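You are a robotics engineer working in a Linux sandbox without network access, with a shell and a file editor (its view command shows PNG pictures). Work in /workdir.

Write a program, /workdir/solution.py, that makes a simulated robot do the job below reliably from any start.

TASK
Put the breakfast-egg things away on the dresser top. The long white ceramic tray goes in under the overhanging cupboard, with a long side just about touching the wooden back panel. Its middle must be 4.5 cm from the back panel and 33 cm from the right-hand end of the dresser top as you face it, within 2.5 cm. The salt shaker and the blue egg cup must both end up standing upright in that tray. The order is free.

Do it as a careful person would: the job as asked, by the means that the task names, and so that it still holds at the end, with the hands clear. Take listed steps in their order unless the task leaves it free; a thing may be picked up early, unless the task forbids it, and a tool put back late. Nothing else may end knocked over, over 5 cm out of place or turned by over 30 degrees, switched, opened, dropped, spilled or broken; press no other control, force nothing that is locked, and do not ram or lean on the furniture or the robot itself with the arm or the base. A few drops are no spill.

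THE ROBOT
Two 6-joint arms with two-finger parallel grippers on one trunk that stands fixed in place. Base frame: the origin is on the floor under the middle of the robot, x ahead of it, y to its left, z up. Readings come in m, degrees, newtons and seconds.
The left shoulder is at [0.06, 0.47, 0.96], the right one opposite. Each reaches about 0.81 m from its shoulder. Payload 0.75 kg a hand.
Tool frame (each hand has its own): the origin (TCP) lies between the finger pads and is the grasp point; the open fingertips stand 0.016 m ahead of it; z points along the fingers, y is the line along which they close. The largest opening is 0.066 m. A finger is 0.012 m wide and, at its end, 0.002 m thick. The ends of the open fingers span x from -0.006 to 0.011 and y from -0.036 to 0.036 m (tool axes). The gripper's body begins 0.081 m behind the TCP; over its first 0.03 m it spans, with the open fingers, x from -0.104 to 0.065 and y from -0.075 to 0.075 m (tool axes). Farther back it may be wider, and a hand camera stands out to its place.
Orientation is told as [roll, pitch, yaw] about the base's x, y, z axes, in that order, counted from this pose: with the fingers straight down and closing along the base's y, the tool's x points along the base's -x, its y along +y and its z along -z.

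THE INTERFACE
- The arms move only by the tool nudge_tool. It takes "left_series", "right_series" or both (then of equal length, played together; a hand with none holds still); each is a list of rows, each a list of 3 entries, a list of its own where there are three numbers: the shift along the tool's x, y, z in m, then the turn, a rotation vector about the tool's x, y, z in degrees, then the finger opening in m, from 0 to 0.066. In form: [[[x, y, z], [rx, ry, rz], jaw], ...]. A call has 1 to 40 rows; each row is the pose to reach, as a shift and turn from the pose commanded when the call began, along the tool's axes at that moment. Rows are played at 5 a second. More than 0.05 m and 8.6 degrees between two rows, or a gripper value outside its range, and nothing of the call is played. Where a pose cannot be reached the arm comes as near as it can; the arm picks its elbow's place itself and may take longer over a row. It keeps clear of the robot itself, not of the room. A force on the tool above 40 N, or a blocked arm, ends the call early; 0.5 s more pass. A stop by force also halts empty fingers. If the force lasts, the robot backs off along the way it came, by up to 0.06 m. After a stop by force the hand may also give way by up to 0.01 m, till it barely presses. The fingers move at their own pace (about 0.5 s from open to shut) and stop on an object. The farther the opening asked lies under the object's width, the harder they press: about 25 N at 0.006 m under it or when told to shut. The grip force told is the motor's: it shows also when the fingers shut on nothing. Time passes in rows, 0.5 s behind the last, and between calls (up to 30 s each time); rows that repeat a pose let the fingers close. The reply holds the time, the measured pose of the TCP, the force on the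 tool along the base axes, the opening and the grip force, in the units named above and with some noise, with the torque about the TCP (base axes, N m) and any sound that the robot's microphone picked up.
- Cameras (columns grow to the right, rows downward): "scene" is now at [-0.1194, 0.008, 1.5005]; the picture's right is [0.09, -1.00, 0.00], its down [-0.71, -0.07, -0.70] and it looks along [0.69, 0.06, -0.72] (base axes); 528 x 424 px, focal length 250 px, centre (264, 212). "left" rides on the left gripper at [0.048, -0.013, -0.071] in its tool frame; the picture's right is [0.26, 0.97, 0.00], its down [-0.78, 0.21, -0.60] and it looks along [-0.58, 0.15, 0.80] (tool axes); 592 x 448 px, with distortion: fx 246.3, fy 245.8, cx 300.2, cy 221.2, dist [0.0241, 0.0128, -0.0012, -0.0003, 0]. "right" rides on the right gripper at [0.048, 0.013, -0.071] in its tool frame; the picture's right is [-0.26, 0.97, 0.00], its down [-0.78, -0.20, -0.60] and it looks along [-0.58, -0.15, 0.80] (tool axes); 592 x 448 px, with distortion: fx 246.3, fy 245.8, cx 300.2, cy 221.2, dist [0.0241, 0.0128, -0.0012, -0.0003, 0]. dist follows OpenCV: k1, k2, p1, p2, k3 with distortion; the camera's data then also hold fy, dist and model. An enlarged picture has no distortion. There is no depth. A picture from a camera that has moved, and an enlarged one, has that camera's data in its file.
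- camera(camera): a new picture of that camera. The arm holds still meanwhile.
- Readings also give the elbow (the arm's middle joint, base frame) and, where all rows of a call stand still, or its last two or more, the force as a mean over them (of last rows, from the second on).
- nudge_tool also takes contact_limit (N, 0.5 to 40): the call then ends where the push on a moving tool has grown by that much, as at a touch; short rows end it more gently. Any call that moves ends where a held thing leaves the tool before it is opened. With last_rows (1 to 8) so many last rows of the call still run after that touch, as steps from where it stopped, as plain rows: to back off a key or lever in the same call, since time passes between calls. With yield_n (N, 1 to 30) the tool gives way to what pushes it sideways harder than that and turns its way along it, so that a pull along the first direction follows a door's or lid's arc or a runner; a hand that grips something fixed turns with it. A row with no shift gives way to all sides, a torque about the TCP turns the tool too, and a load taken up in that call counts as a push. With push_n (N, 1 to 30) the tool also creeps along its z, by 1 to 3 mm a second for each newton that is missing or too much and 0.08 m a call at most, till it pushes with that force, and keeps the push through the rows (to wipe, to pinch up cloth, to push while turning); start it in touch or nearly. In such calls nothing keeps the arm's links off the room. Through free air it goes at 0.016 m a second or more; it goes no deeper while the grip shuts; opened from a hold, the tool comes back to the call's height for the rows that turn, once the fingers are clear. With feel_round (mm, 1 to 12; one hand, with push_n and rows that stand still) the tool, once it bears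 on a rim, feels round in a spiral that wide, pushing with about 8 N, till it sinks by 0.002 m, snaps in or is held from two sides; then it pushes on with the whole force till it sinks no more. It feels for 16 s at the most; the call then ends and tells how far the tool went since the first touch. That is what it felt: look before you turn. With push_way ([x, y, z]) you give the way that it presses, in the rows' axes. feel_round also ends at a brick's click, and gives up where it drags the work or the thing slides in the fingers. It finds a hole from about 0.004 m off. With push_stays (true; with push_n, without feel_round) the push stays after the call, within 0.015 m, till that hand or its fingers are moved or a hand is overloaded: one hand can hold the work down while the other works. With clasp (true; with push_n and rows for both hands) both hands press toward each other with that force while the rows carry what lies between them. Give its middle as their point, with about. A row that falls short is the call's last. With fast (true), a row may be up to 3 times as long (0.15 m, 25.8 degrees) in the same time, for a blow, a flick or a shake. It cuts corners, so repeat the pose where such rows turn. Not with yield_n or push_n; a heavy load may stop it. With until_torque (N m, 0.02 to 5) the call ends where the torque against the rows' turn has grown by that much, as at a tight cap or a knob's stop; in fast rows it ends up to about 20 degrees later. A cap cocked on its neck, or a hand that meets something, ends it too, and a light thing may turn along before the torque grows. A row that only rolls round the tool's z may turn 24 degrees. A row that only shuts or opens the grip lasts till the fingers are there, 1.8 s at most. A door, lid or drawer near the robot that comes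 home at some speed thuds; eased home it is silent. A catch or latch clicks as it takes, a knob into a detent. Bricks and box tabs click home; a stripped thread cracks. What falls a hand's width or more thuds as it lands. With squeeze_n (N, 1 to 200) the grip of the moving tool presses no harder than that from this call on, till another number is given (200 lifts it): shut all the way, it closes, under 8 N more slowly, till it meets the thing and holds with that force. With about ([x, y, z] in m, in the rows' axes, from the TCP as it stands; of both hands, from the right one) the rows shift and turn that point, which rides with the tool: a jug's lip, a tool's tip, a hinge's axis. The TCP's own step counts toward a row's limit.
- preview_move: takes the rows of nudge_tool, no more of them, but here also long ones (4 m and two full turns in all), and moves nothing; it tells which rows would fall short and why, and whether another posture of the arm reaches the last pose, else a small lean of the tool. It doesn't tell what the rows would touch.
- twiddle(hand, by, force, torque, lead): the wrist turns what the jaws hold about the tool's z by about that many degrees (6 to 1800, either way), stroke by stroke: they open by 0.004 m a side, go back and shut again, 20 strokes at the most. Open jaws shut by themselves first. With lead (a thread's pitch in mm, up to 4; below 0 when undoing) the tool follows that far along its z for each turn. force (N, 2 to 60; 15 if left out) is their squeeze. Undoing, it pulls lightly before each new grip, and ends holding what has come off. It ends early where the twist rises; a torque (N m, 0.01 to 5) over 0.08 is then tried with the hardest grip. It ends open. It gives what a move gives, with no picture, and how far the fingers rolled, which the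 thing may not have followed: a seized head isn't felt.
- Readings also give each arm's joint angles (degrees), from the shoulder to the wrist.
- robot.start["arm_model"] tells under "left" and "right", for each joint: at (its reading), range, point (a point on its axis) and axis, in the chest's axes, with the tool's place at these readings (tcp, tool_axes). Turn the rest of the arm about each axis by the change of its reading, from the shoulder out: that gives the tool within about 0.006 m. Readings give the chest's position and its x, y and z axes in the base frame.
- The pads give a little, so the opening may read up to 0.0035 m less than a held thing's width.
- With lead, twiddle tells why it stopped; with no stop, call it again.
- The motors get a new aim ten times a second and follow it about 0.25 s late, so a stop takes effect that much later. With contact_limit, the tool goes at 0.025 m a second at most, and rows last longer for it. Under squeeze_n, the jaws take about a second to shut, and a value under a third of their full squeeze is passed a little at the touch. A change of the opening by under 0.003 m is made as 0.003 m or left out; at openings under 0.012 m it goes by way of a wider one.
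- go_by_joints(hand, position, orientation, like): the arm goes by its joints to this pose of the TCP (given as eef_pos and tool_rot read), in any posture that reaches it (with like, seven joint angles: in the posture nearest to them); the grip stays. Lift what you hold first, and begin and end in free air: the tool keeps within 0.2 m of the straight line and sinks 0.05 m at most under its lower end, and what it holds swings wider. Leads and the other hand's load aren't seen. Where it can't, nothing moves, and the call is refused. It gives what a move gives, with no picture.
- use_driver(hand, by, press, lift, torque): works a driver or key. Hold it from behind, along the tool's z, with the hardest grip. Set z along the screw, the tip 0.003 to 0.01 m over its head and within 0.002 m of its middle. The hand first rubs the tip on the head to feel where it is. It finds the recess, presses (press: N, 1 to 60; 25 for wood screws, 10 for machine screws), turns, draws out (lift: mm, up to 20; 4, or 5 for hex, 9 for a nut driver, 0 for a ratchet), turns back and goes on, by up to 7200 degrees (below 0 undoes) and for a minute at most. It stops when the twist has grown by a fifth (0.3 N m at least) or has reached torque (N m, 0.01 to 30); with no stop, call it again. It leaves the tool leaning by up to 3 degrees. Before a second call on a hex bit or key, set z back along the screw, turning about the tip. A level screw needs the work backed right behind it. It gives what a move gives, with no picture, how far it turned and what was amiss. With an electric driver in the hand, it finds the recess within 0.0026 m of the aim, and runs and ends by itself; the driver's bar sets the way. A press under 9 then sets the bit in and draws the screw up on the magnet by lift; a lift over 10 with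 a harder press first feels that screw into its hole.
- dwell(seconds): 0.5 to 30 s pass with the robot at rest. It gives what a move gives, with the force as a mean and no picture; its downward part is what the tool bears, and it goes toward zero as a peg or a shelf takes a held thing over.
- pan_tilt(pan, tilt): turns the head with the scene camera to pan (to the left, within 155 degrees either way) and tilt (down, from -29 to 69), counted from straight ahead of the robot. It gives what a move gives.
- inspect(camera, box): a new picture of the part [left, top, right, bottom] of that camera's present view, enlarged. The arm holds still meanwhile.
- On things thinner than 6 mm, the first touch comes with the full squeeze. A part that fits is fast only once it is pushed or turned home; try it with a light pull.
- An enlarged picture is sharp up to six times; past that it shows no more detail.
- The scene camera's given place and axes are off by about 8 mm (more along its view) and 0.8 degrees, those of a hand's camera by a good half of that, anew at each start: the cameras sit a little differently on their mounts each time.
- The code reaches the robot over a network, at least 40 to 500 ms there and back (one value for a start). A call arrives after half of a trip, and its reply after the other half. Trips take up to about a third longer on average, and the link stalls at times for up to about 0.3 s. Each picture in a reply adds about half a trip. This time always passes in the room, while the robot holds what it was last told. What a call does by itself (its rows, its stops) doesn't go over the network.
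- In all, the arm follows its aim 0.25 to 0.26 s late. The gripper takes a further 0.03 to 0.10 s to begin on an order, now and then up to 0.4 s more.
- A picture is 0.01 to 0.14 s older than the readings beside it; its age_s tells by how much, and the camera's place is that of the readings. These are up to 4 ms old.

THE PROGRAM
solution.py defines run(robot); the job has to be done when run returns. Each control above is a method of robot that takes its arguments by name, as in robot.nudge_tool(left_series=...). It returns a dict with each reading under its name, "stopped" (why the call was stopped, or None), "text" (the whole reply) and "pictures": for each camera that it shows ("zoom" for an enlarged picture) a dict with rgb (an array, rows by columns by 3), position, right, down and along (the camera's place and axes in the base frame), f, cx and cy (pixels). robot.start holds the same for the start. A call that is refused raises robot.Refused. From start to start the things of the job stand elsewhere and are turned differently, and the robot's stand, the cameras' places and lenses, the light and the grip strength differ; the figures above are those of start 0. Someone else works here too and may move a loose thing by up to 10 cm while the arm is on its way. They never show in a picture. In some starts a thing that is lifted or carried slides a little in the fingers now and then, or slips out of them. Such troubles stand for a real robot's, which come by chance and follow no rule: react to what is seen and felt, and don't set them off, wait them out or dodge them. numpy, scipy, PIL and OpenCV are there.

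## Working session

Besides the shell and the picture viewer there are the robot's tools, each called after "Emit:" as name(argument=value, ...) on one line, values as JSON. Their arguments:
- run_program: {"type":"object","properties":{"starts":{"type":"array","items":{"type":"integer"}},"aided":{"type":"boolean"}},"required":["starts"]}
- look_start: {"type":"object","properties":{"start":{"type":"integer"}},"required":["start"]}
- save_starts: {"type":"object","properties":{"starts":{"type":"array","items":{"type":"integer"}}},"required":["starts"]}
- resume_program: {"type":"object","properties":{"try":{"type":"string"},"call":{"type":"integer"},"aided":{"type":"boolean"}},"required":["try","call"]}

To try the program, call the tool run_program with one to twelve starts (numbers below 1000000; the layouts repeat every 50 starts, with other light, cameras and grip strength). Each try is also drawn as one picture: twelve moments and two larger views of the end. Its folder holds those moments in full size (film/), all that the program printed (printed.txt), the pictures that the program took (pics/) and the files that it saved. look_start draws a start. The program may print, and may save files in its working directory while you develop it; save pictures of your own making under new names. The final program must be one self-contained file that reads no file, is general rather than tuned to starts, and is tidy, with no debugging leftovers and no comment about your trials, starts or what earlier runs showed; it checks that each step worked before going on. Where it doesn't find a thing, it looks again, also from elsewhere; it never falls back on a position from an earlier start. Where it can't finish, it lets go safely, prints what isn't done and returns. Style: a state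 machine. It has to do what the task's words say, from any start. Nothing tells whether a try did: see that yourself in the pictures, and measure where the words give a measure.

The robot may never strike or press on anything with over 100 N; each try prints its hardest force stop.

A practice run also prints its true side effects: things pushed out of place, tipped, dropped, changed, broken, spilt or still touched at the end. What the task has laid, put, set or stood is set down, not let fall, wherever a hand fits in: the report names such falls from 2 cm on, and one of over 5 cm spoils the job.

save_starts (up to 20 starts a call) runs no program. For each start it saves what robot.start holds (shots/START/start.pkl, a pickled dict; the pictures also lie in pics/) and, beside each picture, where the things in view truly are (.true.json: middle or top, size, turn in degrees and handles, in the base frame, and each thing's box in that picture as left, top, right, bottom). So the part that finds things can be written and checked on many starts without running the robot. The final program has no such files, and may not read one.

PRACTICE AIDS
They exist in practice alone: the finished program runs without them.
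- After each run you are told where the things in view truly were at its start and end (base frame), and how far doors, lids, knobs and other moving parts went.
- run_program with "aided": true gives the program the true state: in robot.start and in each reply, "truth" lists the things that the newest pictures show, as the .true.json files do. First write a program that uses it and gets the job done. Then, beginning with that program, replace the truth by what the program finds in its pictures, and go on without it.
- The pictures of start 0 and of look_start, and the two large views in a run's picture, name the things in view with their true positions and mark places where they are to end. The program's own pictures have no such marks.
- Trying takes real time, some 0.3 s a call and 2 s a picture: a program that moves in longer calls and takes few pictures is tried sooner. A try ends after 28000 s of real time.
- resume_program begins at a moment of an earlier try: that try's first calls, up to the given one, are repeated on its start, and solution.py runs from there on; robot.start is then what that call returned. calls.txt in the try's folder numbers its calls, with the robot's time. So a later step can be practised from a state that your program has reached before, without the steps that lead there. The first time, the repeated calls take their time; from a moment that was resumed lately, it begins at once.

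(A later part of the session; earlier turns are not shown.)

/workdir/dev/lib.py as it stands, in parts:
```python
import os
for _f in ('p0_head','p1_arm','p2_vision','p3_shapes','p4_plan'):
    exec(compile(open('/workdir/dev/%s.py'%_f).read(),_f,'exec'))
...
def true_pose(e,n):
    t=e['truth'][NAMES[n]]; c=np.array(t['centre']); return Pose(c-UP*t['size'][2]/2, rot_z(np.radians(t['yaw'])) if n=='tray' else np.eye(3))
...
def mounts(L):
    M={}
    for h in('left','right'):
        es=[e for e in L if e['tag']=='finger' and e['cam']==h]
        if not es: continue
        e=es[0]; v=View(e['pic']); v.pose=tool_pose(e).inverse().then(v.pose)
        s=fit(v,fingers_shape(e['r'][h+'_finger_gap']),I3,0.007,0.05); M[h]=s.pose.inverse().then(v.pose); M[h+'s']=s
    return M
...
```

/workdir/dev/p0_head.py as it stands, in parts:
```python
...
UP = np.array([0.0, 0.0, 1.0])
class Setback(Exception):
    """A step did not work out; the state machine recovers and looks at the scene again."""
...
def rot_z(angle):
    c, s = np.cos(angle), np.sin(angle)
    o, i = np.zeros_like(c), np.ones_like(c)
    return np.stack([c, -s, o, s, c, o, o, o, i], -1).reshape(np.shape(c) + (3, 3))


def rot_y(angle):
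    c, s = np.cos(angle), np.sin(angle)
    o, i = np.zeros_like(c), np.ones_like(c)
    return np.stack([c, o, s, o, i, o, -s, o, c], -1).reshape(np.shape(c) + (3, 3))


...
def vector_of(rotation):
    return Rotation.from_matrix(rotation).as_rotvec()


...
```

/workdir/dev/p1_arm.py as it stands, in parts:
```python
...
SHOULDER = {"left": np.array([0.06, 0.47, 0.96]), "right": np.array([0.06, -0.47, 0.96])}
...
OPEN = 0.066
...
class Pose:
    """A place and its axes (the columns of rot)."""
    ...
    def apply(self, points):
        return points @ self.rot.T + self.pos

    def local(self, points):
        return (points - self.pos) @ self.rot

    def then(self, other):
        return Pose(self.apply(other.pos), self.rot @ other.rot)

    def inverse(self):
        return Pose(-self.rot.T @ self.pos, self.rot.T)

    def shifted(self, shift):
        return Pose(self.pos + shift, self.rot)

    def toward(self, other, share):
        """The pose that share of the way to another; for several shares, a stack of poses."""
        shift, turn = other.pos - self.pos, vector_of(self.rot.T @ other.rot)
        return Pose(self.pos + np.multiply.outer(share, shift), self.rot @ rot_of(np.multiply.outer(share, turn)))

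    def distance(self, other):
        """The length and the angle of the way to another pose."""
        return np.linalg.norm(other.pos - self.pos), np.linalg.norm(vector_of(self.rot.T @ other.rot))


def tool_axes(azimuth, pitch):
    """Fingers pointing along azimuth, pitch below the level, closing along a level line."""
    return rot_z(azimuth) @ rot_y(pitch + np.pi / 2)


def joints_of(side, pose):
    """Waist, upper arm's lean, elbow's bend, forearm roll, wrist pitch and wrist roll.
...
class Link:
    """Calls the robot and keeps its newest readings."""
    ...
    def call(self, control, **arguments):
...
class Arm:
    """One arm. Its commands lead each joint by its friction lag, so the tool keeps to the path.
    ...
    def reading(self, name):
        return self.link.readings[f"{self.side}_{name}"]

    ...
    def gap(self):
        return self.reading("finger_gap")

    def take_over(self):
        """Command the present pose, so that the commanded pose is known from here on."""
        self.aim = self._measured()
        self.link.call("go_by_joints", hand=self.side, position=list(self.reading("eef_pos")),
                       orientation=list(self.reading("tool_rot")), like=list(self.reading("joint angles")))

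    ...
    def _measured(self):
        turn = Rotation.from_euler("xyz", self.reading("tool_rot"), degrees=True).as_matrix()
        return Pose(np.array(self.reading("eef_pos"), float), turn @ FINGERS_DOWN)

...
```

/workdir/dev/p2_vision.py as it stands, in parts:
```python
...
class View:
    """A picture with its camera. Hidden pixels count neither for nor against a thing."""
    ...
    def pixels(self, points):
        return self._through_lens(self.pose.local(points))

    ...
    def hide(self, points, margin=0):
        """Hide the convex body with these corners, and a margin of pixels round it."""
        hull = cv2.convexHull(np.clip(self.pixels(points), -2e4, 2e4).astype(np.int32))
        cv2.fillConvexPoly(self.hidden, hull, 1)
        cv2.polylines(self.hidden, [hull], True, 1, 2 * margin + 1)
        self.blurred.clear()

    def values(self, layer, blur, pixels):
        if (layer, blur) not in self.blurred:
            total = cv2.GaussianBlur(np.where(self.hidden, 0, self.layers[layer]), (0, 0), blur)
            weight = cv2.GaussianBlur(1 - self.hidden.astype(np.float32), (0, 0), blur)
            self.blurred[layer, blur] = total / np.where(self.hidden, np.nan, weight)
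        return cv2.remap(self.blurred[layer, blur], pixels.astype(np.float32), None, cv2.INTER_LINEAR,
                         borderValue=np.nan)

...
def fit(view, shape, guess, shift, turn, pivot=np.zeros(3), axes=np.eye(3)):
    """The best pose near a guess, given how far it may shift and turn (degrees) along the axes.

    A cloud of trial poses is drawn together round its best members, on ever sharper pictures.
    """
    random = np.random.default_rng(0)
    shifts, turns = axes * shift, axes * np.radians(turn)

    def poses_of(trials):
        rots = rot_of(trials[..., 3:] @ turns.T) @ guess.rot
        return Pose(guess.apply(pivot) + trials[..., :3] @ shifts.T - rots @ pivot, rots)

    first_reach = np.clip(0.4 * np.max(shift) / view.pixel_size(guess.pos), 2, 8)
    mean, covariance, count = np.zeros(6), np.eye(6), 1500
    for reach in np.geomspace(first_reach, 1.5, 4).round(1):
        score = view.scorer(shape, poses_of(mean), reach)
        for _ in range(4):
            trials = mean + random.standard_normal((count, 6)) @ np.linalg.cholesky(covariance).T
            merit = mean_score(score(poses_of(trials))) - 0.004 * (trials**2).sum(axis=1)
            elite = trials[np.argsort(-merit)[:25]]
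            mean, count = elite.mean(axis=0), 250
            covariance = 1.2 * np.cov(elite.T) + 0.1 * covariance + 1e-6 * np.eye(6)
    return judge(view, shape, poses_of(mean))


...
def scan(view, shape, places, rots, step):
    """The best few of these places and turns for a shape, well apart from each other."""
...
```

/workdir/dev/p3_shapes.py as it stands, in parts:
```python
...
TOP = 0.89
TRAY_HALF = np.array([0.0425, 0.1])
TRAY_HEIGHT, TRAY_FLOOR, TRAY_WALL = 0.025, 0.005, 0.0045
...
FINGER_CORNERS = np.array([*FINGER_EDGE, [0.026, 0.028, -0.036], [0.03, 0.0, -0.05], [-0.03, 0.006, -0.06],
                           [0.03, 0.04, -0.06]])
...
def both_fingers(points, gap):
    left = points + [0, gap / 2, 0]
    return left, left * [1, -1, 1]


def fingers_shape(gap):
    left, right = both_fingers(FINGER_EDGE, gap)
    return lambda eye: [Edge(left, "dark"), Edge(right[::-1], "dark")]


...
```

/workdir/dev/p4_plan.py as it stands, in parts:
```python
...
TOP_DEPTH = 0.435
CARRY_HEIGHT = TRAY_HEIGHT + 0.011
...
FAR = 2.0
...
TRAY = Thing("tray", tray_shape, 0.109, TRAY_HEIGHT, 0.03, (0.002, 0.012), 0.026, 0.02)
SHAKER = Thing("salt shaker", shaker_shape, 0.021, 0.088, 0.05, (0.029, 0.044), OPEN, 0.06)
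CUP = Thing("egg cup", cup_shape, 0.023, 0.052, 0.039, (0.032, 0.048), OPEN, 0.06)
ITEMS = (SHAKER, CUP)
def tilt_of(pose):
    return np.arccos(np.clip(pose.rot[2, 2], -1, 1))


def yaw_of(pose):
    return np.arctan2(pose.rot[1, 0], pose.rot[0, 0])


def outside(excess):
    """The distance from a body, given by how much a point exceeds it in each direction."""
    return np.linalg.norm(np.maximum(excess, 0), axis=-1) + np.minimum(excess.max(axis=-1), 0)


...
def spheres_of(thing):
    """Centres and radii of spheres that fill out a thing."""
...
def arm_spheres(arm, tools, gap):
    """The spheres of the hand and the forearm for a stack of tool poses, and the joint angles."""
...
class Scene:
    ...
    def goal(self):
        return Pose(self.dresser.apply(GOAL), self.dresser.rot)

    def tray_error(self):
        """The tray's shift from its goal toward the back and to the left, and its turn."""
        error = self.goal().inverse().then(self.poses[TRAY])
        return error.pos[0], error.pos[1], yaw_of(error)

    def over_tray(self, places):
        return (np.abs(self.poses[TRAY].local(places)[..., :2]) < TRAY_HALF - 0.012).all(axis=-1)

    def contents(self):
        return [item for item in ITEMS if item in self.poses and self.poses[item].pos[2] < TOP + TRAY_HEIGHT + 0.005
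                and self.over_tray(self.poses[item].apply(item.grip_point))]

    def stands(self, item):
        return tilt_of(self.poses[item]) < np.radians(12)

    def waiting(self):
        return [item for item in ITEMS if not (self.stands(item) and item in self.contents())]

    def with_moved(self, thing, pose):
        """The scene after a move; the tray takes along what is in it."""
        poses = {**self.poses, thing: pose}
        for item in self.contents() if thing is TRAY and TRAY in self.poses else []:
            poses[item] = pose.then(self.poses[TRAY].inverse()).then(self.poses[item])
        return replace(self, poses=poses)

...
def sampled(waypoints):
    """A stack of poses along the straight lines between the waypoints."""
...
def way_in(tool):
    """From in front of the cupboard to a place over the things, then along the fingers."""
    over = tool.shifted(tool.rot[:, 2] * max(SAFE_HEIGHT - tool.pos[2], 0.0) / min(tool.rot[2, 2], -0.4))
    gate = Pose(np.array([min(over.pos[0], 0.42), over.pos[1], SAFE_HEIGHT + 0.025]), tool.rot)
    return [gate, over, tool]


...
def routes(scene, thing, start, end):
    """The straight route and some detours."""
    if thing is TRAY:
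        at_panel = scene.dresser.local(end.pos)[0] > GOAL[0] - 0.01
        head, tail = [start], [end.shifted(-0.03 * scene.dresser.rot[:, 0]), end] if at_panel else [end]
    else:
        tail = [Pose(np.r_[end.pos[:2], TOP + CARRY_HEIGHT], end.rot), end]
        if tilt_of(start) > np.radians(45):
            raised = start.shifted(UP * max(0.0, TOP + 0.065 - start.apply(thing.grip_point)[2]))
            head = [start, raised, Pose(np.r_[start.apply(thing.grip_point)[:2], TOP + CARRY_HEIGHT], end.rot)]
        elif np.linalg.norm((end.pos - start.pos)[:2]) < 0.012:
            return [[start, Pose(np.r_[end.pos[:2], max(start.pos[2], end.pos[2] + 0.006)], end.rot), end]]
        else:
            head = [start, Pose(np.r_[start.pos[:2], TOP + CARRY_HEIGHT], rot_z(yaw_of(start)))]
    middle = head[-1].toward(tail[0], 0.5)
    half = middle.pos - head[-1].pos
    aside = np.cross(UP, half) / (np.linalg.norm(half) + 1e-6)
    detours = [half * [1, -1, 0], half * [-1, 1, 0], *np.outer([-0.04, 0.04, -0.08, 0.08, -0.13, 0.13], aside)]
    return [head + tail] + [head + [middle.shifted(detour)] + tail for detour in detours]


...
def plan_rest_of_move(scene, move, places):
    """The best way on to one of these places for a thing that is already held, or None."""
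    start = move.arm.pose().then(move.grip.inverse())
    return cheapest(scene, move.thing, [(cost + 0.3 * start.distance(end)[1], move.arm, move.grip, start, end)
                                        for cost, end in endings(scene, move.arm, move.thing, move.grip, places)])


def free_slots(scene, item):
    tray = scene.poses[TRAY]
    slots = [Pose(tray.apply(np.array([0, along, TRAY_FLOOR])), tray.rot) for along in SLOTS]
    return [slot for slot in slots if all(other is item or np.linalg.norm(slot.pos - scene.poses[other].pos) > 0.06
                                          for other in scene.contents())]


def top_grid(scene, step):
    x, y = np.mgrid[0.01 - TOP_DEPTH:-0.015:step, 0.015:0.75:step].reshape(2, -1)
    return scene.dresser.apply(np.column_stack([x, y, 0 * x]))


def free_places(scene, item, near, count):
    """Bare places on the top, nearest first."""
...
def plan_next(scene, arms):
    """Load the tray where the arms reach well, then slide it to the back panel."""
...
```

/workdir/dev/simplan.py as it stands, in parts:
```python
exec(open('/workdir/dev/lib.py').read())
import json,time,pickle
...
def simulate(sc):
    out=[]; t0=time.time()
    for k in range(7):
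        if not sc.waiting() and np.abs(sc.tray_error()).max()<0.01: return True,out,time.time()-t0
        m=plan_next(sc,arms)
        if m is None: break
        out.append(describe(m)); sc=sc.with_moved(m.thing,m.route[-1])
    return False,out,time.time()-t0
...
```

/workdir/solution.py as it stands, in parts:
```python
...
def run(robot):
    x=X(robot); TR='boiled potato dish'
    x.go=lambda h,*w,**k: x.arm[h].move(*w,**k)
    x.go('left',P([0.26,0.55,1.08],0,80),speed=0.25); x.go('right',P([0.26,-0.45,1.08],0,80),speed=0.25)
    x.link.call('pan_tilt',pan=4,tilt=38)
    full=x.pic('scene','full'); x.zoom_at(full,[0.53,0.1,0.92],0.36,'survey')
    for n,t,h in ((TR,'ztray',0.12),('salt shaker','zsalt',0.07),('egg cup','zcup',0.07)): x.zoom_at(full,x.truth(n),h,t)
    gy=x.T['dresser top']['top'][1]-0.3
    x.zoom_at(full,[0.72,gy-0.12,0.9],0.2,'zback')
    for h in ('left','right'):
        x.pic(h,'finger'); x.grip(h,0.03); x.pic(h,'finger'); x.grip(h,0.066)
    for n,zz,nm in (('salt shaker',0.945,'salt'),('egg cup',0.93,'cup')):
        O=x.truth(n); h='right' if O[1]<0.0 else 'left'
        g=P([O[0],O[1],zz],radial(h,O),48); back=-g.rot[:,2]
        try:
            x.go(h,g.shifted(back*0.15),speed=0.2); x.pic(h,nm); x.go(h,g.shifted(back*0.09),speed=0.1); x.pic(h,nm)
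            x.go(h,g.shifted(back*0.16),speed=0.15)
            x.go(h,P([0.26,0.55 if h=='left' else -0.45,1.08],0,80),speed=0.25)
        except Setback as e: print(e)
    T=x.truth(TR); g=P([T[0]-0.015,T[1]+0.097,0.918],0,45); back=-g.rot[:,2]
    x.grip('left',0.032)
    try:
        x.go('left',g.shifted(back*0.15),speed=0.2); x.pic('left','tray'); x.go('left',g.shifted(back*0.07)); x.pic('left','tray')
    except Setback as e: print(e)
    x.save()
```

View /tmp/a.png

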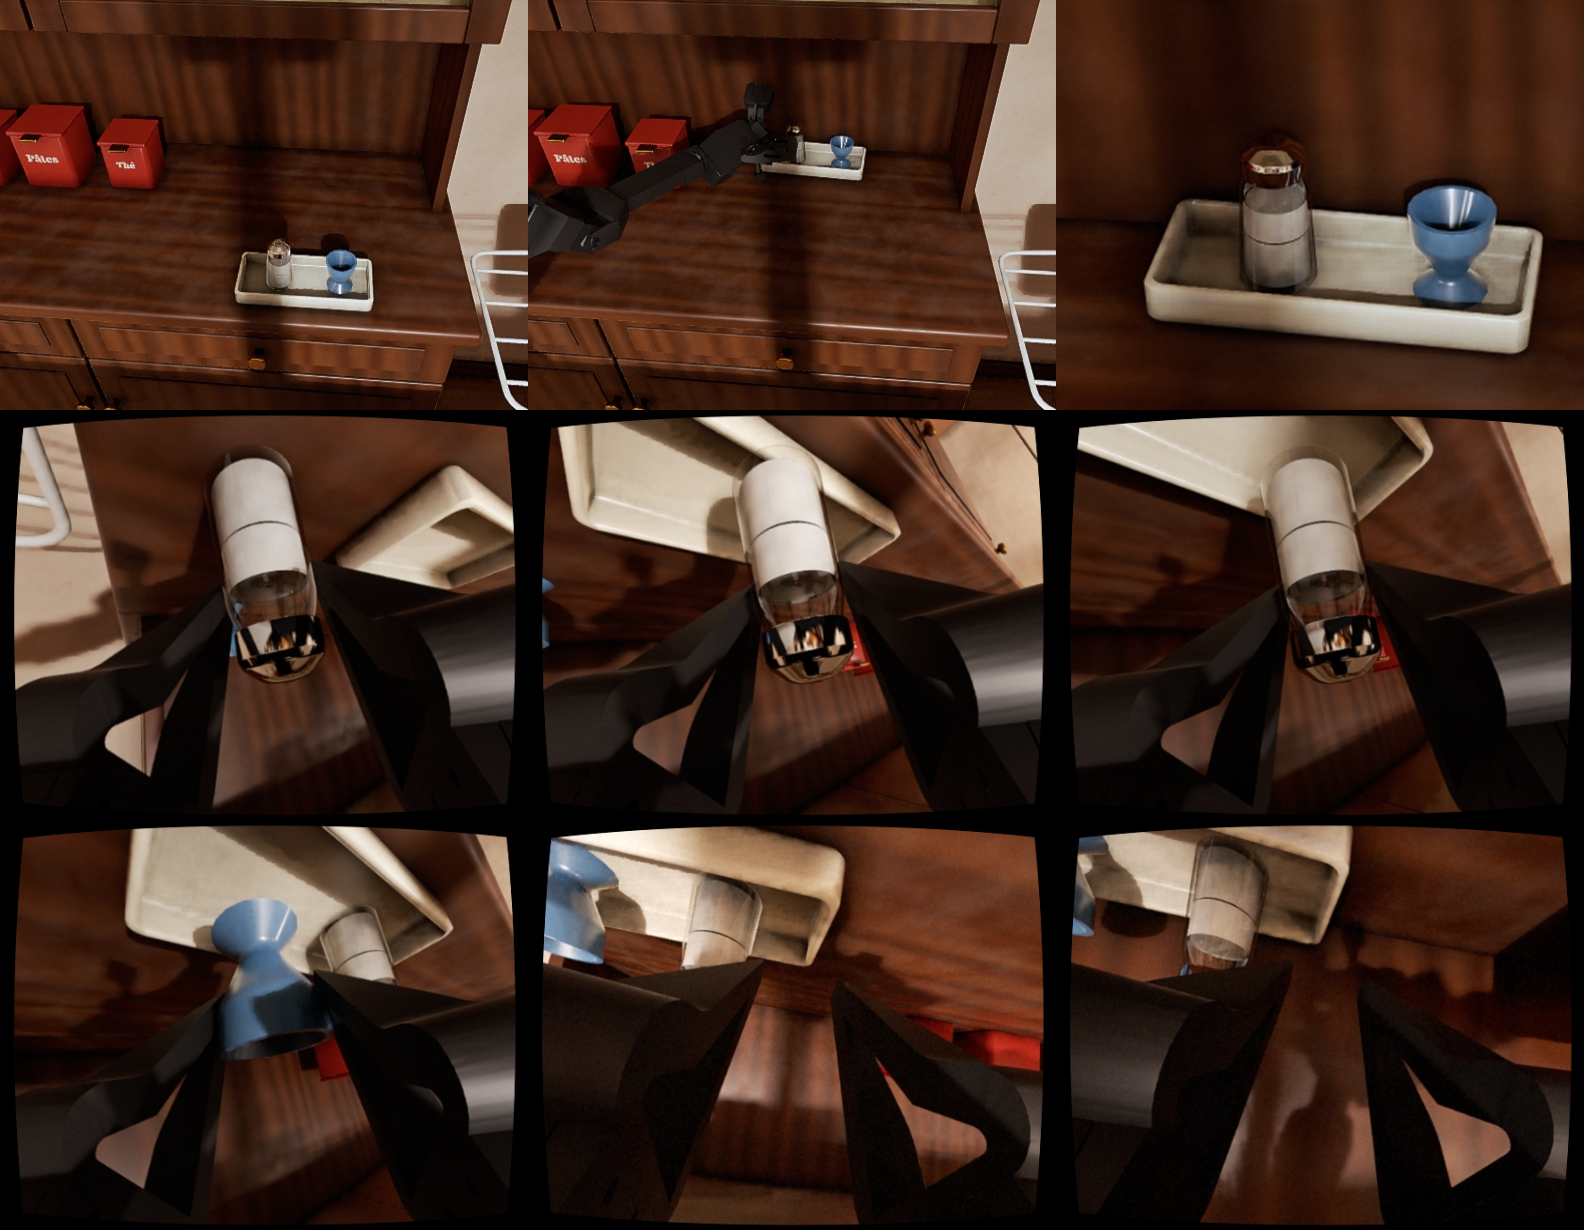

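```bash
cd /workdir; df -h /workdir | tail -1
python - <<'E'
import re
def sub(f,a,b):
    s=open(f).read(); assert s.count(a)==1,(f,a,s.count(a)); open(f,'w').write(s.replace(a,b))
sub('dev/p1_arm.py','''                self.aim = self._measured()
                raise Setback(f"the {self.side} arm was {reply['stopped']}")''','''                self.take_over()
                raise Setback(f"the {self.side} arm was {reply['stopped']}")''')
sub('dev/p1_arm.py','''def tool_axes(azimuth''','''ORIGIN = Pose(np.zeros(3), np.eye(3))


def tool_axes(azimuth''')
sub('dev/p2_vision.py','''    def values(self, layer''','''    def hide_spheres(self, centres, radii):
        for centre, radius in zip(centres, radii):
            if self.pose.local(centre)[2] > radius:
                cv2.circle(self.hidden, self.pixels(centre).astype(int).tolist(),
                           int(radius / self.pose.local(centre)[2] * self.focal[0]), 1, -1)
        self.blurred.clear()

    def values(self, layer''')
sub('dev/p4_plan.py','''    def over_tray(self, places):
''','''    def over_tray(self, places):
        if TRAY not in self.poses:
            return np.zeros(places.shape[:-1], bool)
''')
sub('dev/p4_plan.py','''if thing is TRAY and TRAY in self.poses else []:''','''if thing is TRAY else []:''')
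sub('dev/p4_plan.py','''    def stands(self, item):''','''    def support(self, places):
        """The height of what an item would rest on."""
        return TOP + TRAY_FLOOR * self.over_tray(places)

    def stands(self, item):''')
sub('dev/p4_plan.py','''def outside(excess):''','''def levelled(pose, height):
    return Pose(np.r_[pose.pos[:2], height], rot_z(yaw_of(pose)))


def outside(excess):''')
sub('dev/p4_plan.py','''head = [start, Pose(np.r_[start.pos[:2], TOP + CARRY_HEIGHT], rot_z(yaw_of(start)))]''','''head = [start, levelled(start, TOP + CARRY_HEIGHT)]''')
E
cat > dev/p5_eyes.py <<'E'


# ---------------------------------------------------------------------------------------------
# Looking with the head and the hands
# ---------------------------------------------------------------------------------------------

WORK_SPOT = np.array([0.53, 0.1, 0.92])
WIDE, CLOSE = 0.36, 0.13  # half the height of what an enlarged picture shows
SURE, LIKELY = 0.52, 0.3  # qualities of a sighting


def best_of(sightings):
    return max(sightings, key=lambda sighting: sighting.merit, default=None)


def is_seen(sighting, quality, shown=0.4):
    return sighting is not None and sighting.quality >= quality and sighting.shown >= shown


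def resting_fit(view, thing, guess, spread):
    """Fit a thing that rests on something."""
    if thing is TRAY:
        return fit(view, thing.shape, guess, [spread, spread, 0.0005], [0.3, 0.3, 400 * spread])
    turn = [1.5, 1.5, 0.1] if tilt_of(guess) < np.radians(12) else [8, 8, 8]
    return fit(view, thing.shape, guess, [spread, spread, 0.001], turn, pivot=thing.grip_point)


def scan_top(view, scene, thing, tilt):
    """Sightings of a thing anywhere on the top, tilted by so many degrees."""
    step = 0.012 if thing is TRAY else 0.005
    places = top_grid(scene, step)
    places = places[view.pose.local(places)[:, 2] > 0.05]
    if thing is TRAY:
        yaws = range(-90, 90, 10)
    else:
        yaws = range(0, 360, 15) if tilt else [0]
        places[:, 2] = scene.support(places) + thing.radius * np.sin(np.radians(tilt))
    rots = [rot_z(np.radians(yaw)) @ rot_y(np.radians(tilt)) for yaw in yaws]
    return [resting_fit(view, thing, guess, 0.7 * step) for guess in scan(view, thing.shape, places, rots, step)]


def settled(scene, thing, pose):
    """A fitted pose, made level where the thing stands; the tray's y points to the left."""
    if thing is TRAY:
        return Pose(np.r_[pose.pos[:2], TOP], rot_z((yaw_of(pose) + np.pi / 2) % np.pi - np.pi / 2))
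    if tilt_of(pose) < np.radians(12):
        middle = pose.apply(thing.height / 2 * UP)
        return Pose(np.r_[middle[:2], scene.support(middle)], np.eye(3))
    axis = pose.rot[:, 2]
    return Pose(pose.pos, rot_z(np.arctan2(axis[1], axis[0])) @ rot_y(tilt_of(pose)))


def find_caddies(view, dresser):
    """The front right corner of the red caddies' row, in the dresser's frame."""
    places = np.mgrid[-TOP_DEPTH:0:0.005, 0.05:0.9:0.005, 0:1].transpose(1, 2, 3, 0)[:, :, 0]
    redness = view.values("red", 1.0, view.pixels(dresser.apply(places)))
    red = ndimage.binary_opening(redness > np.nanmedian(redness) + 0.4, np.ones((7, 7)))
    return places[red][:, :2].min(axis=0) - 0.005 if red.any() else np.array([0.0, FAR])


class Eyes:
    """The cameras. The dresser shows how the head camera sits, the fingers how a hand's does."""

    def __init__(self, link, arms):
        self.link, self.arms = link, arms
        self.head_fix, self.mounts = ORIGIN, {}
        self.whole = None

    def turn_head(self, pan, tilt):
        self.link.call("pan_tilt", pan=pan, tilt=tilt)
        self.whole = self._whole_view("scene")

    def head_view(self, place, half):
        """An enlarged picture round a place, with the arms hidden."""
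        size = np.array(self.whole.hidden.shape[::-1])
        reach = size * min(0.5, half / self.whole.pose.local(place)[2] * self.whole.focal[0] / size[1])
        middle = np.clip(self.whole.pixels(place), reach, size - reach)
        reply = self.link.call("inspect", camera="scene", box=np.r_[middle - reach, middle + reach].tolist())
        view = View(reply["pictures"]["zoom"])
        view.pose = view.pose.then(self.head_fix)
        for arm in self.arms:
            centres, radii, _ = arm_spheres(arm, sampled([arm.pose()] * 2), arm.gap())
            view.hide_spheres(centres[0], radii + 0.008)
        return view

    def hand_view(self, arm):
        view = self._whole_view(arm.side)
        view.pose = arm.pose().then(self.mounts[arm.side])
        for finger in both_fingers(FINGER_CORNERS, arm.gap()):
            view.hide(arm.pose().apply(finger), 4)
        return view

    def _whole_view(self, camera):
        return View(self.link.call("camera", camera=camera)["pictures"][camera])

    def calibrate(self, arm):
        view = self._whole_view(arm.side)
        view.pose = arm.pose().shifted(arm.offset).inverse().then(view.pose)
        fingers = fit(view, fingers_shape(arm.gap()), ORIGIN, 0.007, 0.05)
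        self.mounts[arm.side] = fingers.pose.inverse().then(view.pose) if is_seen(fingers, LIKELY) else view.pose

    def find_dresser(self):
        self.head_fix = ORIGIN
        view = self.head_view(WORK_SPOT, WIDE)
        places = np.mgrid[0.62:0.92:0.006, -0.45:0.1:0.006, TOP:TOP + 1].reshape(3, -1).T
        guesses = scan(view, dresser_shape, places, rot_z(np.radians(range(-6, 7, 2))), 0.006)
        shift, turn, middle = np.array([0.012, 0.012, 0.008]), np.array([0.7, 0.7, 2]), np.array([-0.25, 0.3, 0])
        rough = [fit(view, dresser_shape, guess, shift, turn) for guess in guesses]
        sighting = best_of(fit(view, dresser_shape, each.pose, shift / 2, turn / 2) for each in rough)
        if not is_seen(sighting, SURE):
            raise Setback("the dresser was not found")
        dresser = levelled(sighting.pose.then(ORIGIN.shifted(middle)), TOP).then(ORIGIN.shifted(-middle))
        camera = dresser.then(sighting.pose.inverse()).then(view.pose)
        self.head_fix, view.pose = view.pose.inverse().then(camera), camera
        return Scene(dresser, find_caddies(view, dresser), {})

    def close_look(self, thing, guess, spread):
        return resting_fit(self.head_view(guess.pos, CLOSE), thing, guess, spread)

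    def locate(self, scene, thing):
        """A thing's pose, or None. It is looked for where it was, then all over the top."""
        sightings = [self.close_look(thing, scene.poses[thing], 0.007)] if thing in scene.poses else []
        view = None
        for tilts in [[0]] if thing is TRAY else [[0], [90, 65, 35]]:
            if is_seen(best_of(sightings), SURE):
                break
            view = view or self.head_view(WORK_SPOT, WIDE)
            rough = [sighting for tilt in tilts for sighting in scan_top(view, scene, thing, tilt)]
            for each in sorted(rough, key=lambda sighting: -sighting.merit)[:3]:
                if not is_seen(best_of(sightings), SURE):
                    sightings.append(self.close_look(thing, each.pose, 0.004))
        best = best_of(sightings)
        return settled(scene, thing, best.pose) if is_seen(best, LIKELY) else None

    def locate_by_hand(self, scene, thing, view):
        tilts = [0] if thing is TRAY else [0, 90]
        rough = [sighting for tilt in tilts for sighting in scan_top(view, scene, thing, tilt)]
        best = best_of(fit(view, thing.shape, each.pose, 0.005, 3.0) for each in rough)
        return settled(scene, thing, best.pose) if is_seen(best, SURE) else None

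    def moved_things(self, scene, things):
        """Those of the things whose place is in the head's view and no longer shows them."""
        view, moved = self.head_view(WORK_SPOT, WIDE), []
        for thing in things:
            sighting = resting_fit(view, thing, scene.poses[thing], 0.003)
            shift = sighting.pose.distance(scene.poses[thing])[0]
            if sighting.shown > 0.6 and (sighting.quality < 0.2 or shift > 0.015):
                moved.append(thing)
        return moved

    @staticmethod
    def align(arm, view, thing, pose, spot, spread):
        """Make the hand see a spot of a thing where the head saw it; tell how far off it was."""
        for width in (spread, 2 * spread):
            sighting = fit(view, thing.shape, pose, width, 2.5, pivot=spot)
            shift = sighting.pose.apply(spot) - pose.apply(spot)
            if is_seen(sighting, LIKELY, 0.2) and np.linalg.norm(arm.offset + shift) < 0.045:
                arm.offset = arm.offset + shift
                return np.linalg.norm(shift)
        return None

    @staticmethod
    def in_hand(arm, view, item, last):
        """A held item's pose in the tool's frame, or None. It may have slid or swung since last."""
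        tool = arm.pose()

        def fitted(slide, swing):
            guess = tool.then(Pose(np.zeros(3), rot_y(np.radians(swing)))).then(last).then(ORIGIN.shifted(-slide * UP))
            sighting = fit(view, item.shape, guess, [0.004, 0.001, 0.004], [1, 5, 1], guess.local(tool.pos), tool.rot)
            return replace(sighting, merit=sighting.merit - slide - 0.001 * abs(swing))

        best = best_of(fitted(slide, 0) for slide in (0, 0.011, 0.022, 0.033))
        if not is_seen(best, SURE):
            best = best_of([best, *(fitted(slide, swing) for slide in (0, 0.015, 0.03) for swing in (-35, -17, 17, 35))])
        return tool.inverse().then(best.pose) if is_seen(best, 0.2) else None
E
cat > dev/p6_job.py <<'E'


# ---------------------------------------------------------------------------------------------
# The job, as a state machine
# ---------------------------------------------------------------------------------------------

FREE_SPEED, CARRY_SPEED, SLOW_SPEED = 0.2, 0.08, 0.05
HEAD_AIMS = ((4, 38), (-10, 42), (16, 36))  # pan and tilt; each setback brings the next
MOST_SETBACKS, MOST_PLANS = 12, 24


class State(Enum):
    START = auto()
    SURVEY = auto()
    SEARCH = auto()
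    CHOOSE = auto()
    APPROACH = auto()
    GRIP = auto()
    CARRY = auto()
    REROUTE = auto()
    SET_DOWN = auto()
    SLIDE = auto()
    RELEASE = auto()
    RECOVER = auto()
    GIVE_UP = auto()
    END = auto()


def stops_along(move, route, step):
    """The thing's poses along a route, at most a step apart, without the first."""
    tools, stops = [pose.then(move.grip) for pose in route], []
    for begin, end in zip(tools, tools[1:]):
        count = 1 + int(begin.distance(end)[0] / step)
        stops += [begin.toward(end, (k + 1) / count).then(move.grip.inverse()) for k in range(count)]
    return stops


class Job:
    """Each state is the method of its name; it returns the next state or raises a Setback."""

    def __init__(self, robot):
        self.link = Link(robot)
        self.arms = [Arm(self.link, side) for side in SHOULDER]
        self.eyes = Eyes(self.link, self.arms)
        self.scene = self.move = None
        self.held = None  # the held item's pose in the tool's frame, as the hand's camera sees it
        self.setbacks = self.plans = self.slides_home = 0

    def run(self):
        state = State.START
        while state is not State.END:
            try:
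                state = getattr(self, state.name.lower())()
            except Setback as setback:
                print(f"{state.name}: {setback}")
                self.setbacks += 1
                state = State.RECOVER if self.setbacks < MOST_SETBACKS + 3 else State.GIVE_UP

    def start(self):
        for arm in self.arms:
            arm.take_over()
            arm.move(arm.rest, speed=FREE_SPEED)
            self.eyes.calibrate(arm)
        self.eyes.turn_head(*HEAD_AIMS[self.setbacks % len(HEAD_AIMS)])
        self.scene = self.eyes.find_dresser()
        return State.SURVEY

    def survey(self):
        self.look_for([TRAY, *ITEMS])
        return State.SEARCH if self.missing() else State.CHOOSE

    def search(self):
        """Look over the top with the hands' cameras for what the head did not find."""
        for arm, side in zip(self.arms, (1, -1)):
            for y, azimuth in ((0.33, 0), (0.2, -35)):
                if self.missing():
                    lookout = Pose(np.array([0.42, side * y, 1.1]), tool_axes(np.radians(side * azimuth), np.radians(70)))
                    arm.move(lookout, speed=FREE_SPEED)
                    view = self.eyes.hand_view(arm)
                    for thing in self.missing():
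                        if pose := self.eyes.locate_by_hand(self.scene, thing, view):
                            self.scene.poses[thing] = pose
            arm.move(arm.rest, speed=FREE_SPEED)
        if self.missing():
            raise Setback(f"the {self.missing()[0].name} was not found")
        return State.CHOOSE

    def choose(self):
        if not self.undone(0.007 if self.slides_home < 3 else 0.015):
            print("The tray is in its place, with the salt shaker and the egg cup standing in it.")
            return State.END
        self.plans += 1
        if self.plans > MOST_PLANS:
            return State.GIVE_UP
        self.move = plan_next(self.scene, self.arms)
        if not self.move:
            raise Setback("no safe move was found")
        return State.APPROACH

    def approach(self):
        move, arm = self.move, self.move.arm
        gate, over, tool = way_in(move.tools()[0])
        arm.jaw = move.thing.take_opening
        arm.move(gate, over, speed=FREE_SPEED)
        if moved := self.eyes.moved_things(self.scene, self.loose_things()):
            raise Setback(f"the {moved[0].name} is no longer where it was")
        near = tool.shifted(-0.055 * tool.rot[:, 2])
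        self.line_up(over, 0.012, 0.008)
        arm.move(near, speed=CARRY_SPEED, within=0.004)
        self.line_up(near, 0.005, 0.005)
        arm.move(tool, speed=SLOW_SPEED, within=0.003)
        self.line_up(tool, 0.003, 0.003)
        return State.GRIP

    def grip(self):
        move, arm = self.move, self.move.arm
        arm.grip(move.thing.gaps[1])
        arm.grip(0.0)
        self.check_hold()
        if move.thing is TRAY:
            return State.SLIDE
        planned = move.grip.inverse()
        self.held = self.eyes.in_hand(arm, self.eyes.hand_view(arm), move.thing, planned)
        if not self.held or planned.distance(self.held)[1] > np.radians(20):
            raise Setback(f"the {move.thing.name} does not sit well in the fingers")
        move.grip = Pose(move.grip.pos - move.grip.rot @ (self.held.apply(move.grip.pos)), move.grip.rot)
        return State.CARRY

    def carry(self):
        move, arm, item = self.move, self.move.arm, self.move.thing
        end = move.route[-1]
        to_tray = self.scene.over_tray(end.pos)
        for stop in stops_along(move, move.route[:-1], 0.08):
            arm.move(stop.then(move.grip), speed=CARRY_SPEED)
            view = self.follow_slips(stop)
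            left_to_go = np.linalg.norm((end.pos - stop.pos)[:2])
            if to_tray and left_to_go > 0.06 and not self.grip_is_good():
                print(f"The {item.name} has slid in the fingers.")
                return State.REROUTE
            if moved := self.eyes.moved_things(self.scene, [other for other in self.loose_things() if other is not item]):
                print(f"The {moved[0].name} is no longer where it was.")
                return State.REROUTE
            if to_tray and left_to_go < 0.1:
                self.sight_slot(view, end)
        arm.move(move.route[-2].then(move.grip), speed=SLOW_SPEED, within=0.003)
        return State.SET_DOWN

    def reroute(self):
        """Find the held item a new way: into the tray if all is well, else to a bare place."""
        move, item = self.move, self.move.thing
        self.plans += 1
        if self.plans > MOST_PLANS:
            raise Setback("too many changes of plan")
        self.look_for([thing for thing in (TRAY, *ITEMS) if thing is not item])
        near = self.scene.poses[item].pos if self.missing() else move.arm.pose().pos
        choices = [free_places(self.scene, item, near, 3), free_places(self.scene, item, self.scene.poses[item].pos, 12)]
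        if self.grip_is_good() and not self.missing():
            choices.insert(0, free_slots(self.scene, item))
        for places in choices:
            if rest := plan_rest_of_move(self.scene, move, places):
                self.move = rest
                return State.CARRY
        raise Setback(f"no place for the {item.name} was found")

    def set_down(self):
        self.lower_to(self.move.route[-1])
        return State.RELEASE

    def slide(self):
        """Slide the tray by its wall; at the panel its free end comes first and it squares up."""
        move = self.move
        for stop in stops_along(move, move.route[:-1], 0.1) + move.route[-1:] * bool(self.scene.waiting()):
            self.slide_to(stop)
        if not self.scene.waiting():
            self.slides_home += 1
            lead = rot_z(np.radians(1.5) * np.sign(move.grip.pos[1]))
            for _ in range(3):
                self.slide_to(self.scene.goal().then(Pose(np.array([0.004, 0, 0]), lead)))
                if self.scene.tray_miss() < 0.004:
                    break
        return State.RELEASE

    def release(self):
        arm, thing = self.move.arm, self.move.thing
        arm.grip(thing.leave_opening)
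        if arm.gap() < thing.gaps[1]:
            raise Setback("the fingers did not open")
        self.withdraw(arm)
        self.move = None
        return State.SURVEY

    def recover(self):
        """Put down what is held, let go and get clear."""
        if self.move:
            move, arm = self.move, self.move.arm
            if move.thing is not TRAY and self.is_holding() and self.held:
                pose = arm.pose().then(move.grip.inverse())
                height = self.scene.support(pose.pos) + move.thing.radius * np.sin(tilt_of(pose))
                self.lower_to(Pose(np.r_[pose.pos[:2], min(height, pose.pos[2])], pose.rot))
            arm.grip(max(arm.jaw, move.thing.leave_opening))
            self.move = None
        for arm in self.arms:
            self.withdraw(arm)
        if self.setbacks >= MOST_SETBACKS:
            return State.GIVE_UP
        return State.SURVEY if self.scene else State.START

    def give_up(self):
        for line in self.undone(0.02) if self.scene else ["nothing has been put away"]:
            print(f"Not done: {line}.")
        return State.END

    # What the states share

    def missing(self):
        return [thing for thing in (TRAY, *ITEMS) if thing not in self.scene.poses]

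    def loose_things(self):
        return [thing for thing in self.scene.poses if thing not in self.scene.contents()]

    def undone(self, tolerance):
        if self.missing():
            return [f"the {thing.name} was not found" for thing in self.missing()]
        lines = [f"the {item.name} does not stand in the tray" for item in self.scene.waiting()]
        return lines + ["the tray is not in its place"] * bool(self.scene.tray_miss() > tolerance)

    def look_for(self, things):
        for thing in things:
            if pose := self.eyes.locate(self.scene, thing):
                self.scene = self.scene.with_moved(thing, pose)
            else:
                self.scene.poses.pop(thing, None)

    def line_up(self, tool, spread, tolerance):
        """Look at the thing with the hand, and correct the tool till it is at this pose."""
        move, arm = self.move, self.move.arm
        for _ in range(3):
            view = self.eyes.hand_view(arm)
            self.hide_items(view, but=move.thing)
            if self.eyes.align(arm, view, move.thing, move.route[0], move.grip.pos, spread) is None:
                raise Setback(f"the hand does not see the {move.thing.name} where it was")
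            if arm.pose().distance(tool)[0] < tolerance:
                break
            arm.move(tool, speed=SLOW_SPEED, within=tolerance)

    def hide_items(self, view, but=None):
        """Hide the items that stand in the tray, whose outline they cover."""
        for item in self.scene.contents() if but in (TRAY, None) else []:
            centres, radii = spheres_of(item)
            view.hide_spheres(self.scene.poses[item].apply(centres), radii + 0.004)

    def is_holding(self):
        least, most = self.move.thing.gaps
        return self.move.arm.jaw == 0 and least < self.move.arm.gap() < most

    def check_hold(self):
        if not self.is_holding():
            raise Setback(f"the {self.move.thing.name} is not in the fingers")

    def grip_is_good(self):
        return self.move.grip.pos[2] < self.move.thing.grip_height + 0.012

    def follow_slips(self, stop):
        """Look at the held item and, where it has slipped, bring it back to this pose."""
        move, arm = self.move, self.move.arm
        self.check_hold()
        view = self.eyes.hand_view(arm)
        held = self.eyes.in_hand(arm, view, move.thing, self.held)
        if held:
            shift, turn = self.held.distance(held)
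            if shift > 0.004 or turn > np.radians(5):
                move.grip, self.held = move.grip.then(self.held).then(held.inverse()), held
                arm.move(stop.then(move.grip), speed=SLOW_SPEED)
                view = self.eyes.hand_view(arm)
        return view

    def sight_slot(self, view, slot):
        arm, tray = self.move.arm, self.scene.poses[TRAY]
        centres, radii = spheres_of(self.move.thing)
        view.hide_spheres(arm.pose().then(self.held).apply(centres), radii + 0.003)
        self.hide_items(view)
        self.eyes.align(arm, view, TRAY, tray, tray.local(slot.pos), 0.006)

    def lower_to(self, pose):
        move, self.held = self.move, None
        self.scene = self.scene.with_moved(move.thing, pose)
        move.arm.move(pose.then(move.grip).shifted(-0.003 * UP), speed=0.04, touching=True)

    def slide_to(self, stop):
        """Slide the tray, then see how it really sits in the fingers."""
        move, arm = self.move, self.move.arm
        arm.move(stop.then(move.grip), speed=SLOW_SPEED, touching=True)
        believed = levelled(arm.pose().then(move.grip.inverse()), TOP)
        self.scene = self.scene.with_moved(TRAY, believed)
        self.check_hold()
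        sighting = self.eyes.close_look(TRAY, believed, 0.008)
        if not is_seen(sighting, LIKELY, 0.25):
            raise Setback("the tray is not where the hand should have brought it")
        seen = levelled(sighting.pose, TOP)
        self.scene = self.scene.with_moved(TRAY, seen)
        move.grip = seen.inverse().then(believed).then(move.grip)

    @staticmethod
    def withdraw(arm):
        if arm.pose().distance(arm.rest)[0] > 0.03:
            gate, over, _ = way_in(arm.pose())
            arm.move(over, speed=CARRY_SPEED)
            arm.jaw = OPEN
            arm.move(gate, arm.rest, speed=FREE_SPEED)


def run(robot):
    Job(robot).run()
E
python - <<'E'
def sub(f,a,b):
    s=open(f).read(); assert s.count(a)==1,(f,a,s.count(a)); open(f,'w').write(s.replace(a,b))
sub('/workdir/dev/p4_plan.py','''    def tray_error(self):
        """The tray's shift from its goal toward the back and to the left, and its turn."""
        error = self.goal().inverse().then(self.poses[TRAY])
        return error.pos[0], error.pos[1], yaw_of(error)
''','''    def tray_miss(self):
        """How far an end of the tray is in front of its place, or half its shift to the side."""
        ends = self.goal().local(self.poses[TRAY].apply(TRAY_HALF[1] * np.array([[0, 1, 0], [0, -1, 0]])))
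        return max(-ends[:, 0].min(), abs(ends[:, 1].mean()) / 2)
''')
sub('/workdir/dev/simplan.py','np.abs(sc.tray_error()).max()<0.01','sc.tray_miss()<0.005')
sub('/workdir/dev/lib.py',"'p4_plan')","'p4_plan','p5_eyes','p6_job')")
E
cat > dev/tail.py <<'E'


# ---- development logging ----
import pickle as _pk, time as _time, traceback as _tb
_LOG, _TRUTH, _OUT = [], {}, []
_NM = {'tray': 'boiled potato dish', 'salt shaker': 'salt shaker', 'egg cup': 'egg cup'}
_J = [None]
def _say(*a):
    _OUT.append('%6.1f ' % _J[0].link.readings.get('time_s', 0) + ' '.join(str(x) for x in a))
def _mm(v): return '[' + ' '.join('%.1f' % x for x in 1000 * np.asarray(v)) + ']'
_call = Link.call
def _lcall(self, control, **a):
    r = _call(self, control, **a)
    for t in r.get('truth', []) or []: _TRUTH[t['name']] = t
    if control in ('camera', 'inspect'):
        j = _J[0]; pic = r['pictures'][a['camera'] if control == 'camera' else 'zoom']
        _LOG.append(dict(cam=a['camera'], tag=j._state, pic=pic, box=a.get('box'), truth=dict(_TRUTH), fits=[],
                         r={k: v for k, v in self.readings.items() if k not in ('pictures', 'arm_model', 'truth')}))
    elif r.get('stopped') or 'heard' in r['text'] or 'sound' in r['text'].lower():
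        _say('REPLY', control, r.get('stopped'), [l for l in r['text'].split('\n') if 'sound' in l.lower() or 'heard' in l])
    return r
Link.call = _lcall
_vinit = View.__init__
def _vi(self, picture):
    _vinit(self, picture); self._n = len(_LOG) - 1
View.__init__ = _vi
_fit = fit
def fit(view, shape, guess, *a, **k):
    s = _fit(view, shape, guess, *a, **k)
    by = [f.name for f in _tb.extract_stack(limit=6)][:-1]
    _LOG[view._n]['fits'].append(dict(shape=shape.__name__, by=by, cam=(view.pose.pos, view.pose.rot), guess=(guess.pos, guess.rot), pose=(s.pose.pos, s.pose.rot), q=s.quality, shown=s.shown))
    _LOG[view._n]['hidden'] = np.packbits(view.hidden)
    if 'scan_top' not in by and 'fitted' not in by and shape.__name__ != 'dresser_shape':
        who = [b for b in by if b in ('align', 'moved_things', 'locate', 'slide_to', 'calibrate', 'locate_by_hand')]
        _say('  #%d' % view._n, who[-1] if who else by[-1], shape.__name__[:-6], 'q%.2f s%.2f' % (s.quality, s.shown), 'at', _mm(s.pose.pos), 'd', _mm(s.pose.pos - guess.pos), 'tilt%.0f yaw%.1f' % (np.degrees(tilt_of(s.pose)), np.degrees(yaw_of(s.pose))))
    return s
_inh = Eyes.in_hand
def _in_hand(arm, view, item, last):
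    h = _inh(arm, view, item, last)
    q = max(f['q'] for f in _LOG[view._n]['fits'])
    _say('  #%d' % view._n, 'in_hand q%.2f' % q, 'gap%.1f' % (1000 * arm.gap()), h and ('tcp in item ' + _mm(h.inverse().pos) + ' swing %.1f' % np.degrees(vector_of(h.rot @ last.rot.T))[1]))
    return h
Eyes.in_hand = staticmethod(_in_hand)
_amove = Arm.move
def _move(self, *w, **k):
    try: _amove(self, *w, **k)
    finally:
        p = self.pose()
        _say('  move', self.side[0], _mm(w[-1].pos), 'err', _mm(p.pos - w[-1].pos), 'off', _mm(self.offset), 'bend%.0f' % np.degrees(joints_of(self.side, p.shifted(self.offset))[2]), 'F', self.reading('force'))
Arm.move = _move
def _wrap(name):
    f = getattr(Job, name)
    def g(self):
        self._state = name; t0 = _time.process_time(); _say(name.upper())
        try: r = f(self)
        except Setback as e:
            _say('SETBACK', e); raise
        if name == 'start': _say('  dresser', _mm(self.scene.dresser.pos), '%.2f' % np.degrees(yaw_of(self.scene.dresser)), 'q%.2f' % max(f['q'] for f in _LOG[-1]['fits']), 'caddies', _mm(self.scene.caddies))
        if name in ('survey', 'release', 'search'):
            o = np.array([0.765, _TRUTH['dresser top']['top'][1] - 0.6225, 0.89]) if 'dresser top' in _TRUTH else None
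            for t, p in self.scene.poses.items() if name != 'release' else []:
                tr = _TRUTH.get(_NM[t.name]); c = self.scene.dresser.local(p.apply(t.height / 2 * UP))
                _say('  =', t.name, _mm(c), 'tilt%.0f yaw%.1f' % (np.degrees(tilt_of(p)), np.degrees(yaw_of(p) - yaw_of(self.scene.dresser))), *(['err', _mm(c - (np.array(tr['centre']) - o)), 'trueyaw', tr['yaw']] if tr and o is not None else []))
        if name in ('choose', 'reroute') and self.move:
            m = self.move; t = m.tools(); z = t[0].rot[:, 2]; z2 = t[-1].rot[:, 2]
            _say('  PLAN %s/%s p%.0f az%.0f>%.0f n%d' % (m.thing.name, m.arm.side[0], np.degrees(np.arcsin(-z[2])), np.degrees(np.arctan2(z[1], z[0])), np.degrees(np.arctan2(z2[1], z2[0])), len(t)), _mm(m.route[-1].pos), 'c%.1f cpu%.0f' % (m.cost, _time.process_time() - t0))
        return r
    setattr(Job, name, g)
for _s in State:
    if _s is not State.END: _wrap(_s.name.lower())
def run(robot):
    _J[0] = j = Job(robot)
    for t in robot.start.get('truth', []) or []: _TRUTH[t['name']] = t
    try: j.run()
    finally:
        open('dev.txt', 'w').write('\n'.join(_OUT) + '\n')
        for e in _LOG: e['pic'] = dict(e['pic'], rgb=cv2.imencode('.png', np.ascontiguousarray(e['pic']['rgb']))[1])
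        _pk.dump(_LOG, open('log.pkl', 'wb'))
E
cat > build.sh <<'E'
#!/bin/bash
cd /workdir/dev; cat p0_head.py p1_arm.py p2_vision.py p3_shapes.py p4_plan.py p5_eyes.py p6_job.py > ../solution.py
[ "$1" = dev ] && cat tail.py $2 >> ../solution.py
python -m py_compile ../solution.py && wc -l ../solution.py
E
chmod +x build.sh; ./build.sh dev
cat > dev/data.py <<'E'
import pickle,glob,cv2,numpy as np
def logs(pat):
    out={}
    for d in sorted(glob.glob('/workdir/runs/'+pat),key=lambda s:(s.split('/')[-1][:3],int(s.split('start')[-1]))):
        try: L=out[d.split('/')[-1]]=pickle.load(open(d+'/log.pkl','rb'))
        except FileNotFoundError: continue
        for e in L:
            if e['pic']['rgb'].ndim<3: e['pic']=Lazy(e['pic'])
    return out
class Lazy(dict):
    def __getitem__(s,k):
        v=dict.__getitem__(s,k); return cv2.imdecode(v,1) if k=='rgb' else v
E
cat > dev/t.py <<'E'
exec(open('/workdir/dev/lib.py').read())
LG=logs('008*')
for k,L in LG.items():
    class R:
        Refused=KeyError; start=L[1]['r']
        def inspect(s,camera,box): return {'pictures':{'zoom':L[1]['pic']}}
        def camera(s,camera): return {'pictures':{'scene':L[0]['pic']}}
        def pan_tilt(s,**k): return {}
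    j=Job(R()); j.eyes.turn_head(4,38); sc=j.scene=j.eyes.find_dresser()
    o=np.array([0.765,L[1]['truth']['dresser top']['top'][1]-0.6225,TOP])
    cad=np.array(L[1]['truth']['tea caddy']['centre'])-np.array(L[1]['truth']['tea caddy']['size'])/2-o
    j.look_for([TRAY,*ITEMS])
    print(k,(sc.dresser.pos-o).round(3),sc.caddies.round(3),cad.round(3)[:2],[((j.scene.dresser.local(j.scene.poses[t].pos)-(true_pose(L[1],n).pos-o))*1000).round()[:2].tolist() for t,n in((TRAY,'tray'),(SHAKER,'salt'),(CUP,'cup'))])
E
time python dev/t.py
```

```text
/dev/vda        252G  1.9G   80G   3% /
1423 ../solution.py
008_start0 [ 0.008 -0.01   0.   ] [-0.165  0.575] [-0.157  0.578] [[1.0, 1.0], [-1.0, 1.0], [-0.0, 1.0]]
008_start1 [-0.018 -0.01   0.   ] [-0.215  0.61 ] [-0.209  0.61 ] [[-1.0, -1.0], [-2.0, -0.0], [-1.0, 1.0]]
008_start2 [ 0.004 -0.012  0.   ] [-0.17  0.53] [-0.157  0.529] [[-1.0, 1.0], [-0.0, 0.0], [-2.0, 1.0]]
008_start4 [0.017 0.012 0.   ] [-0.205  0.615] [-0.196  0.61 ] [[0.0, 2.0], [-1.0, 1.0], [-1.0, 1.0]]Traceback (most recent call last):
  File "/workdir/dev/t.py", line 11, in <module>
    cad=np.array(L[1]['truth']['tea caddy']['centre'])-np.array(L[1]['truth']['tea caddy']['size'])/2-o
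                 ~~~~~~~~~~~~~^^^^^^^^^^^^^
KeyError: 'tea caddy'

real	0m7.094s
user	0m6.913s
sys	0m0.306s
```

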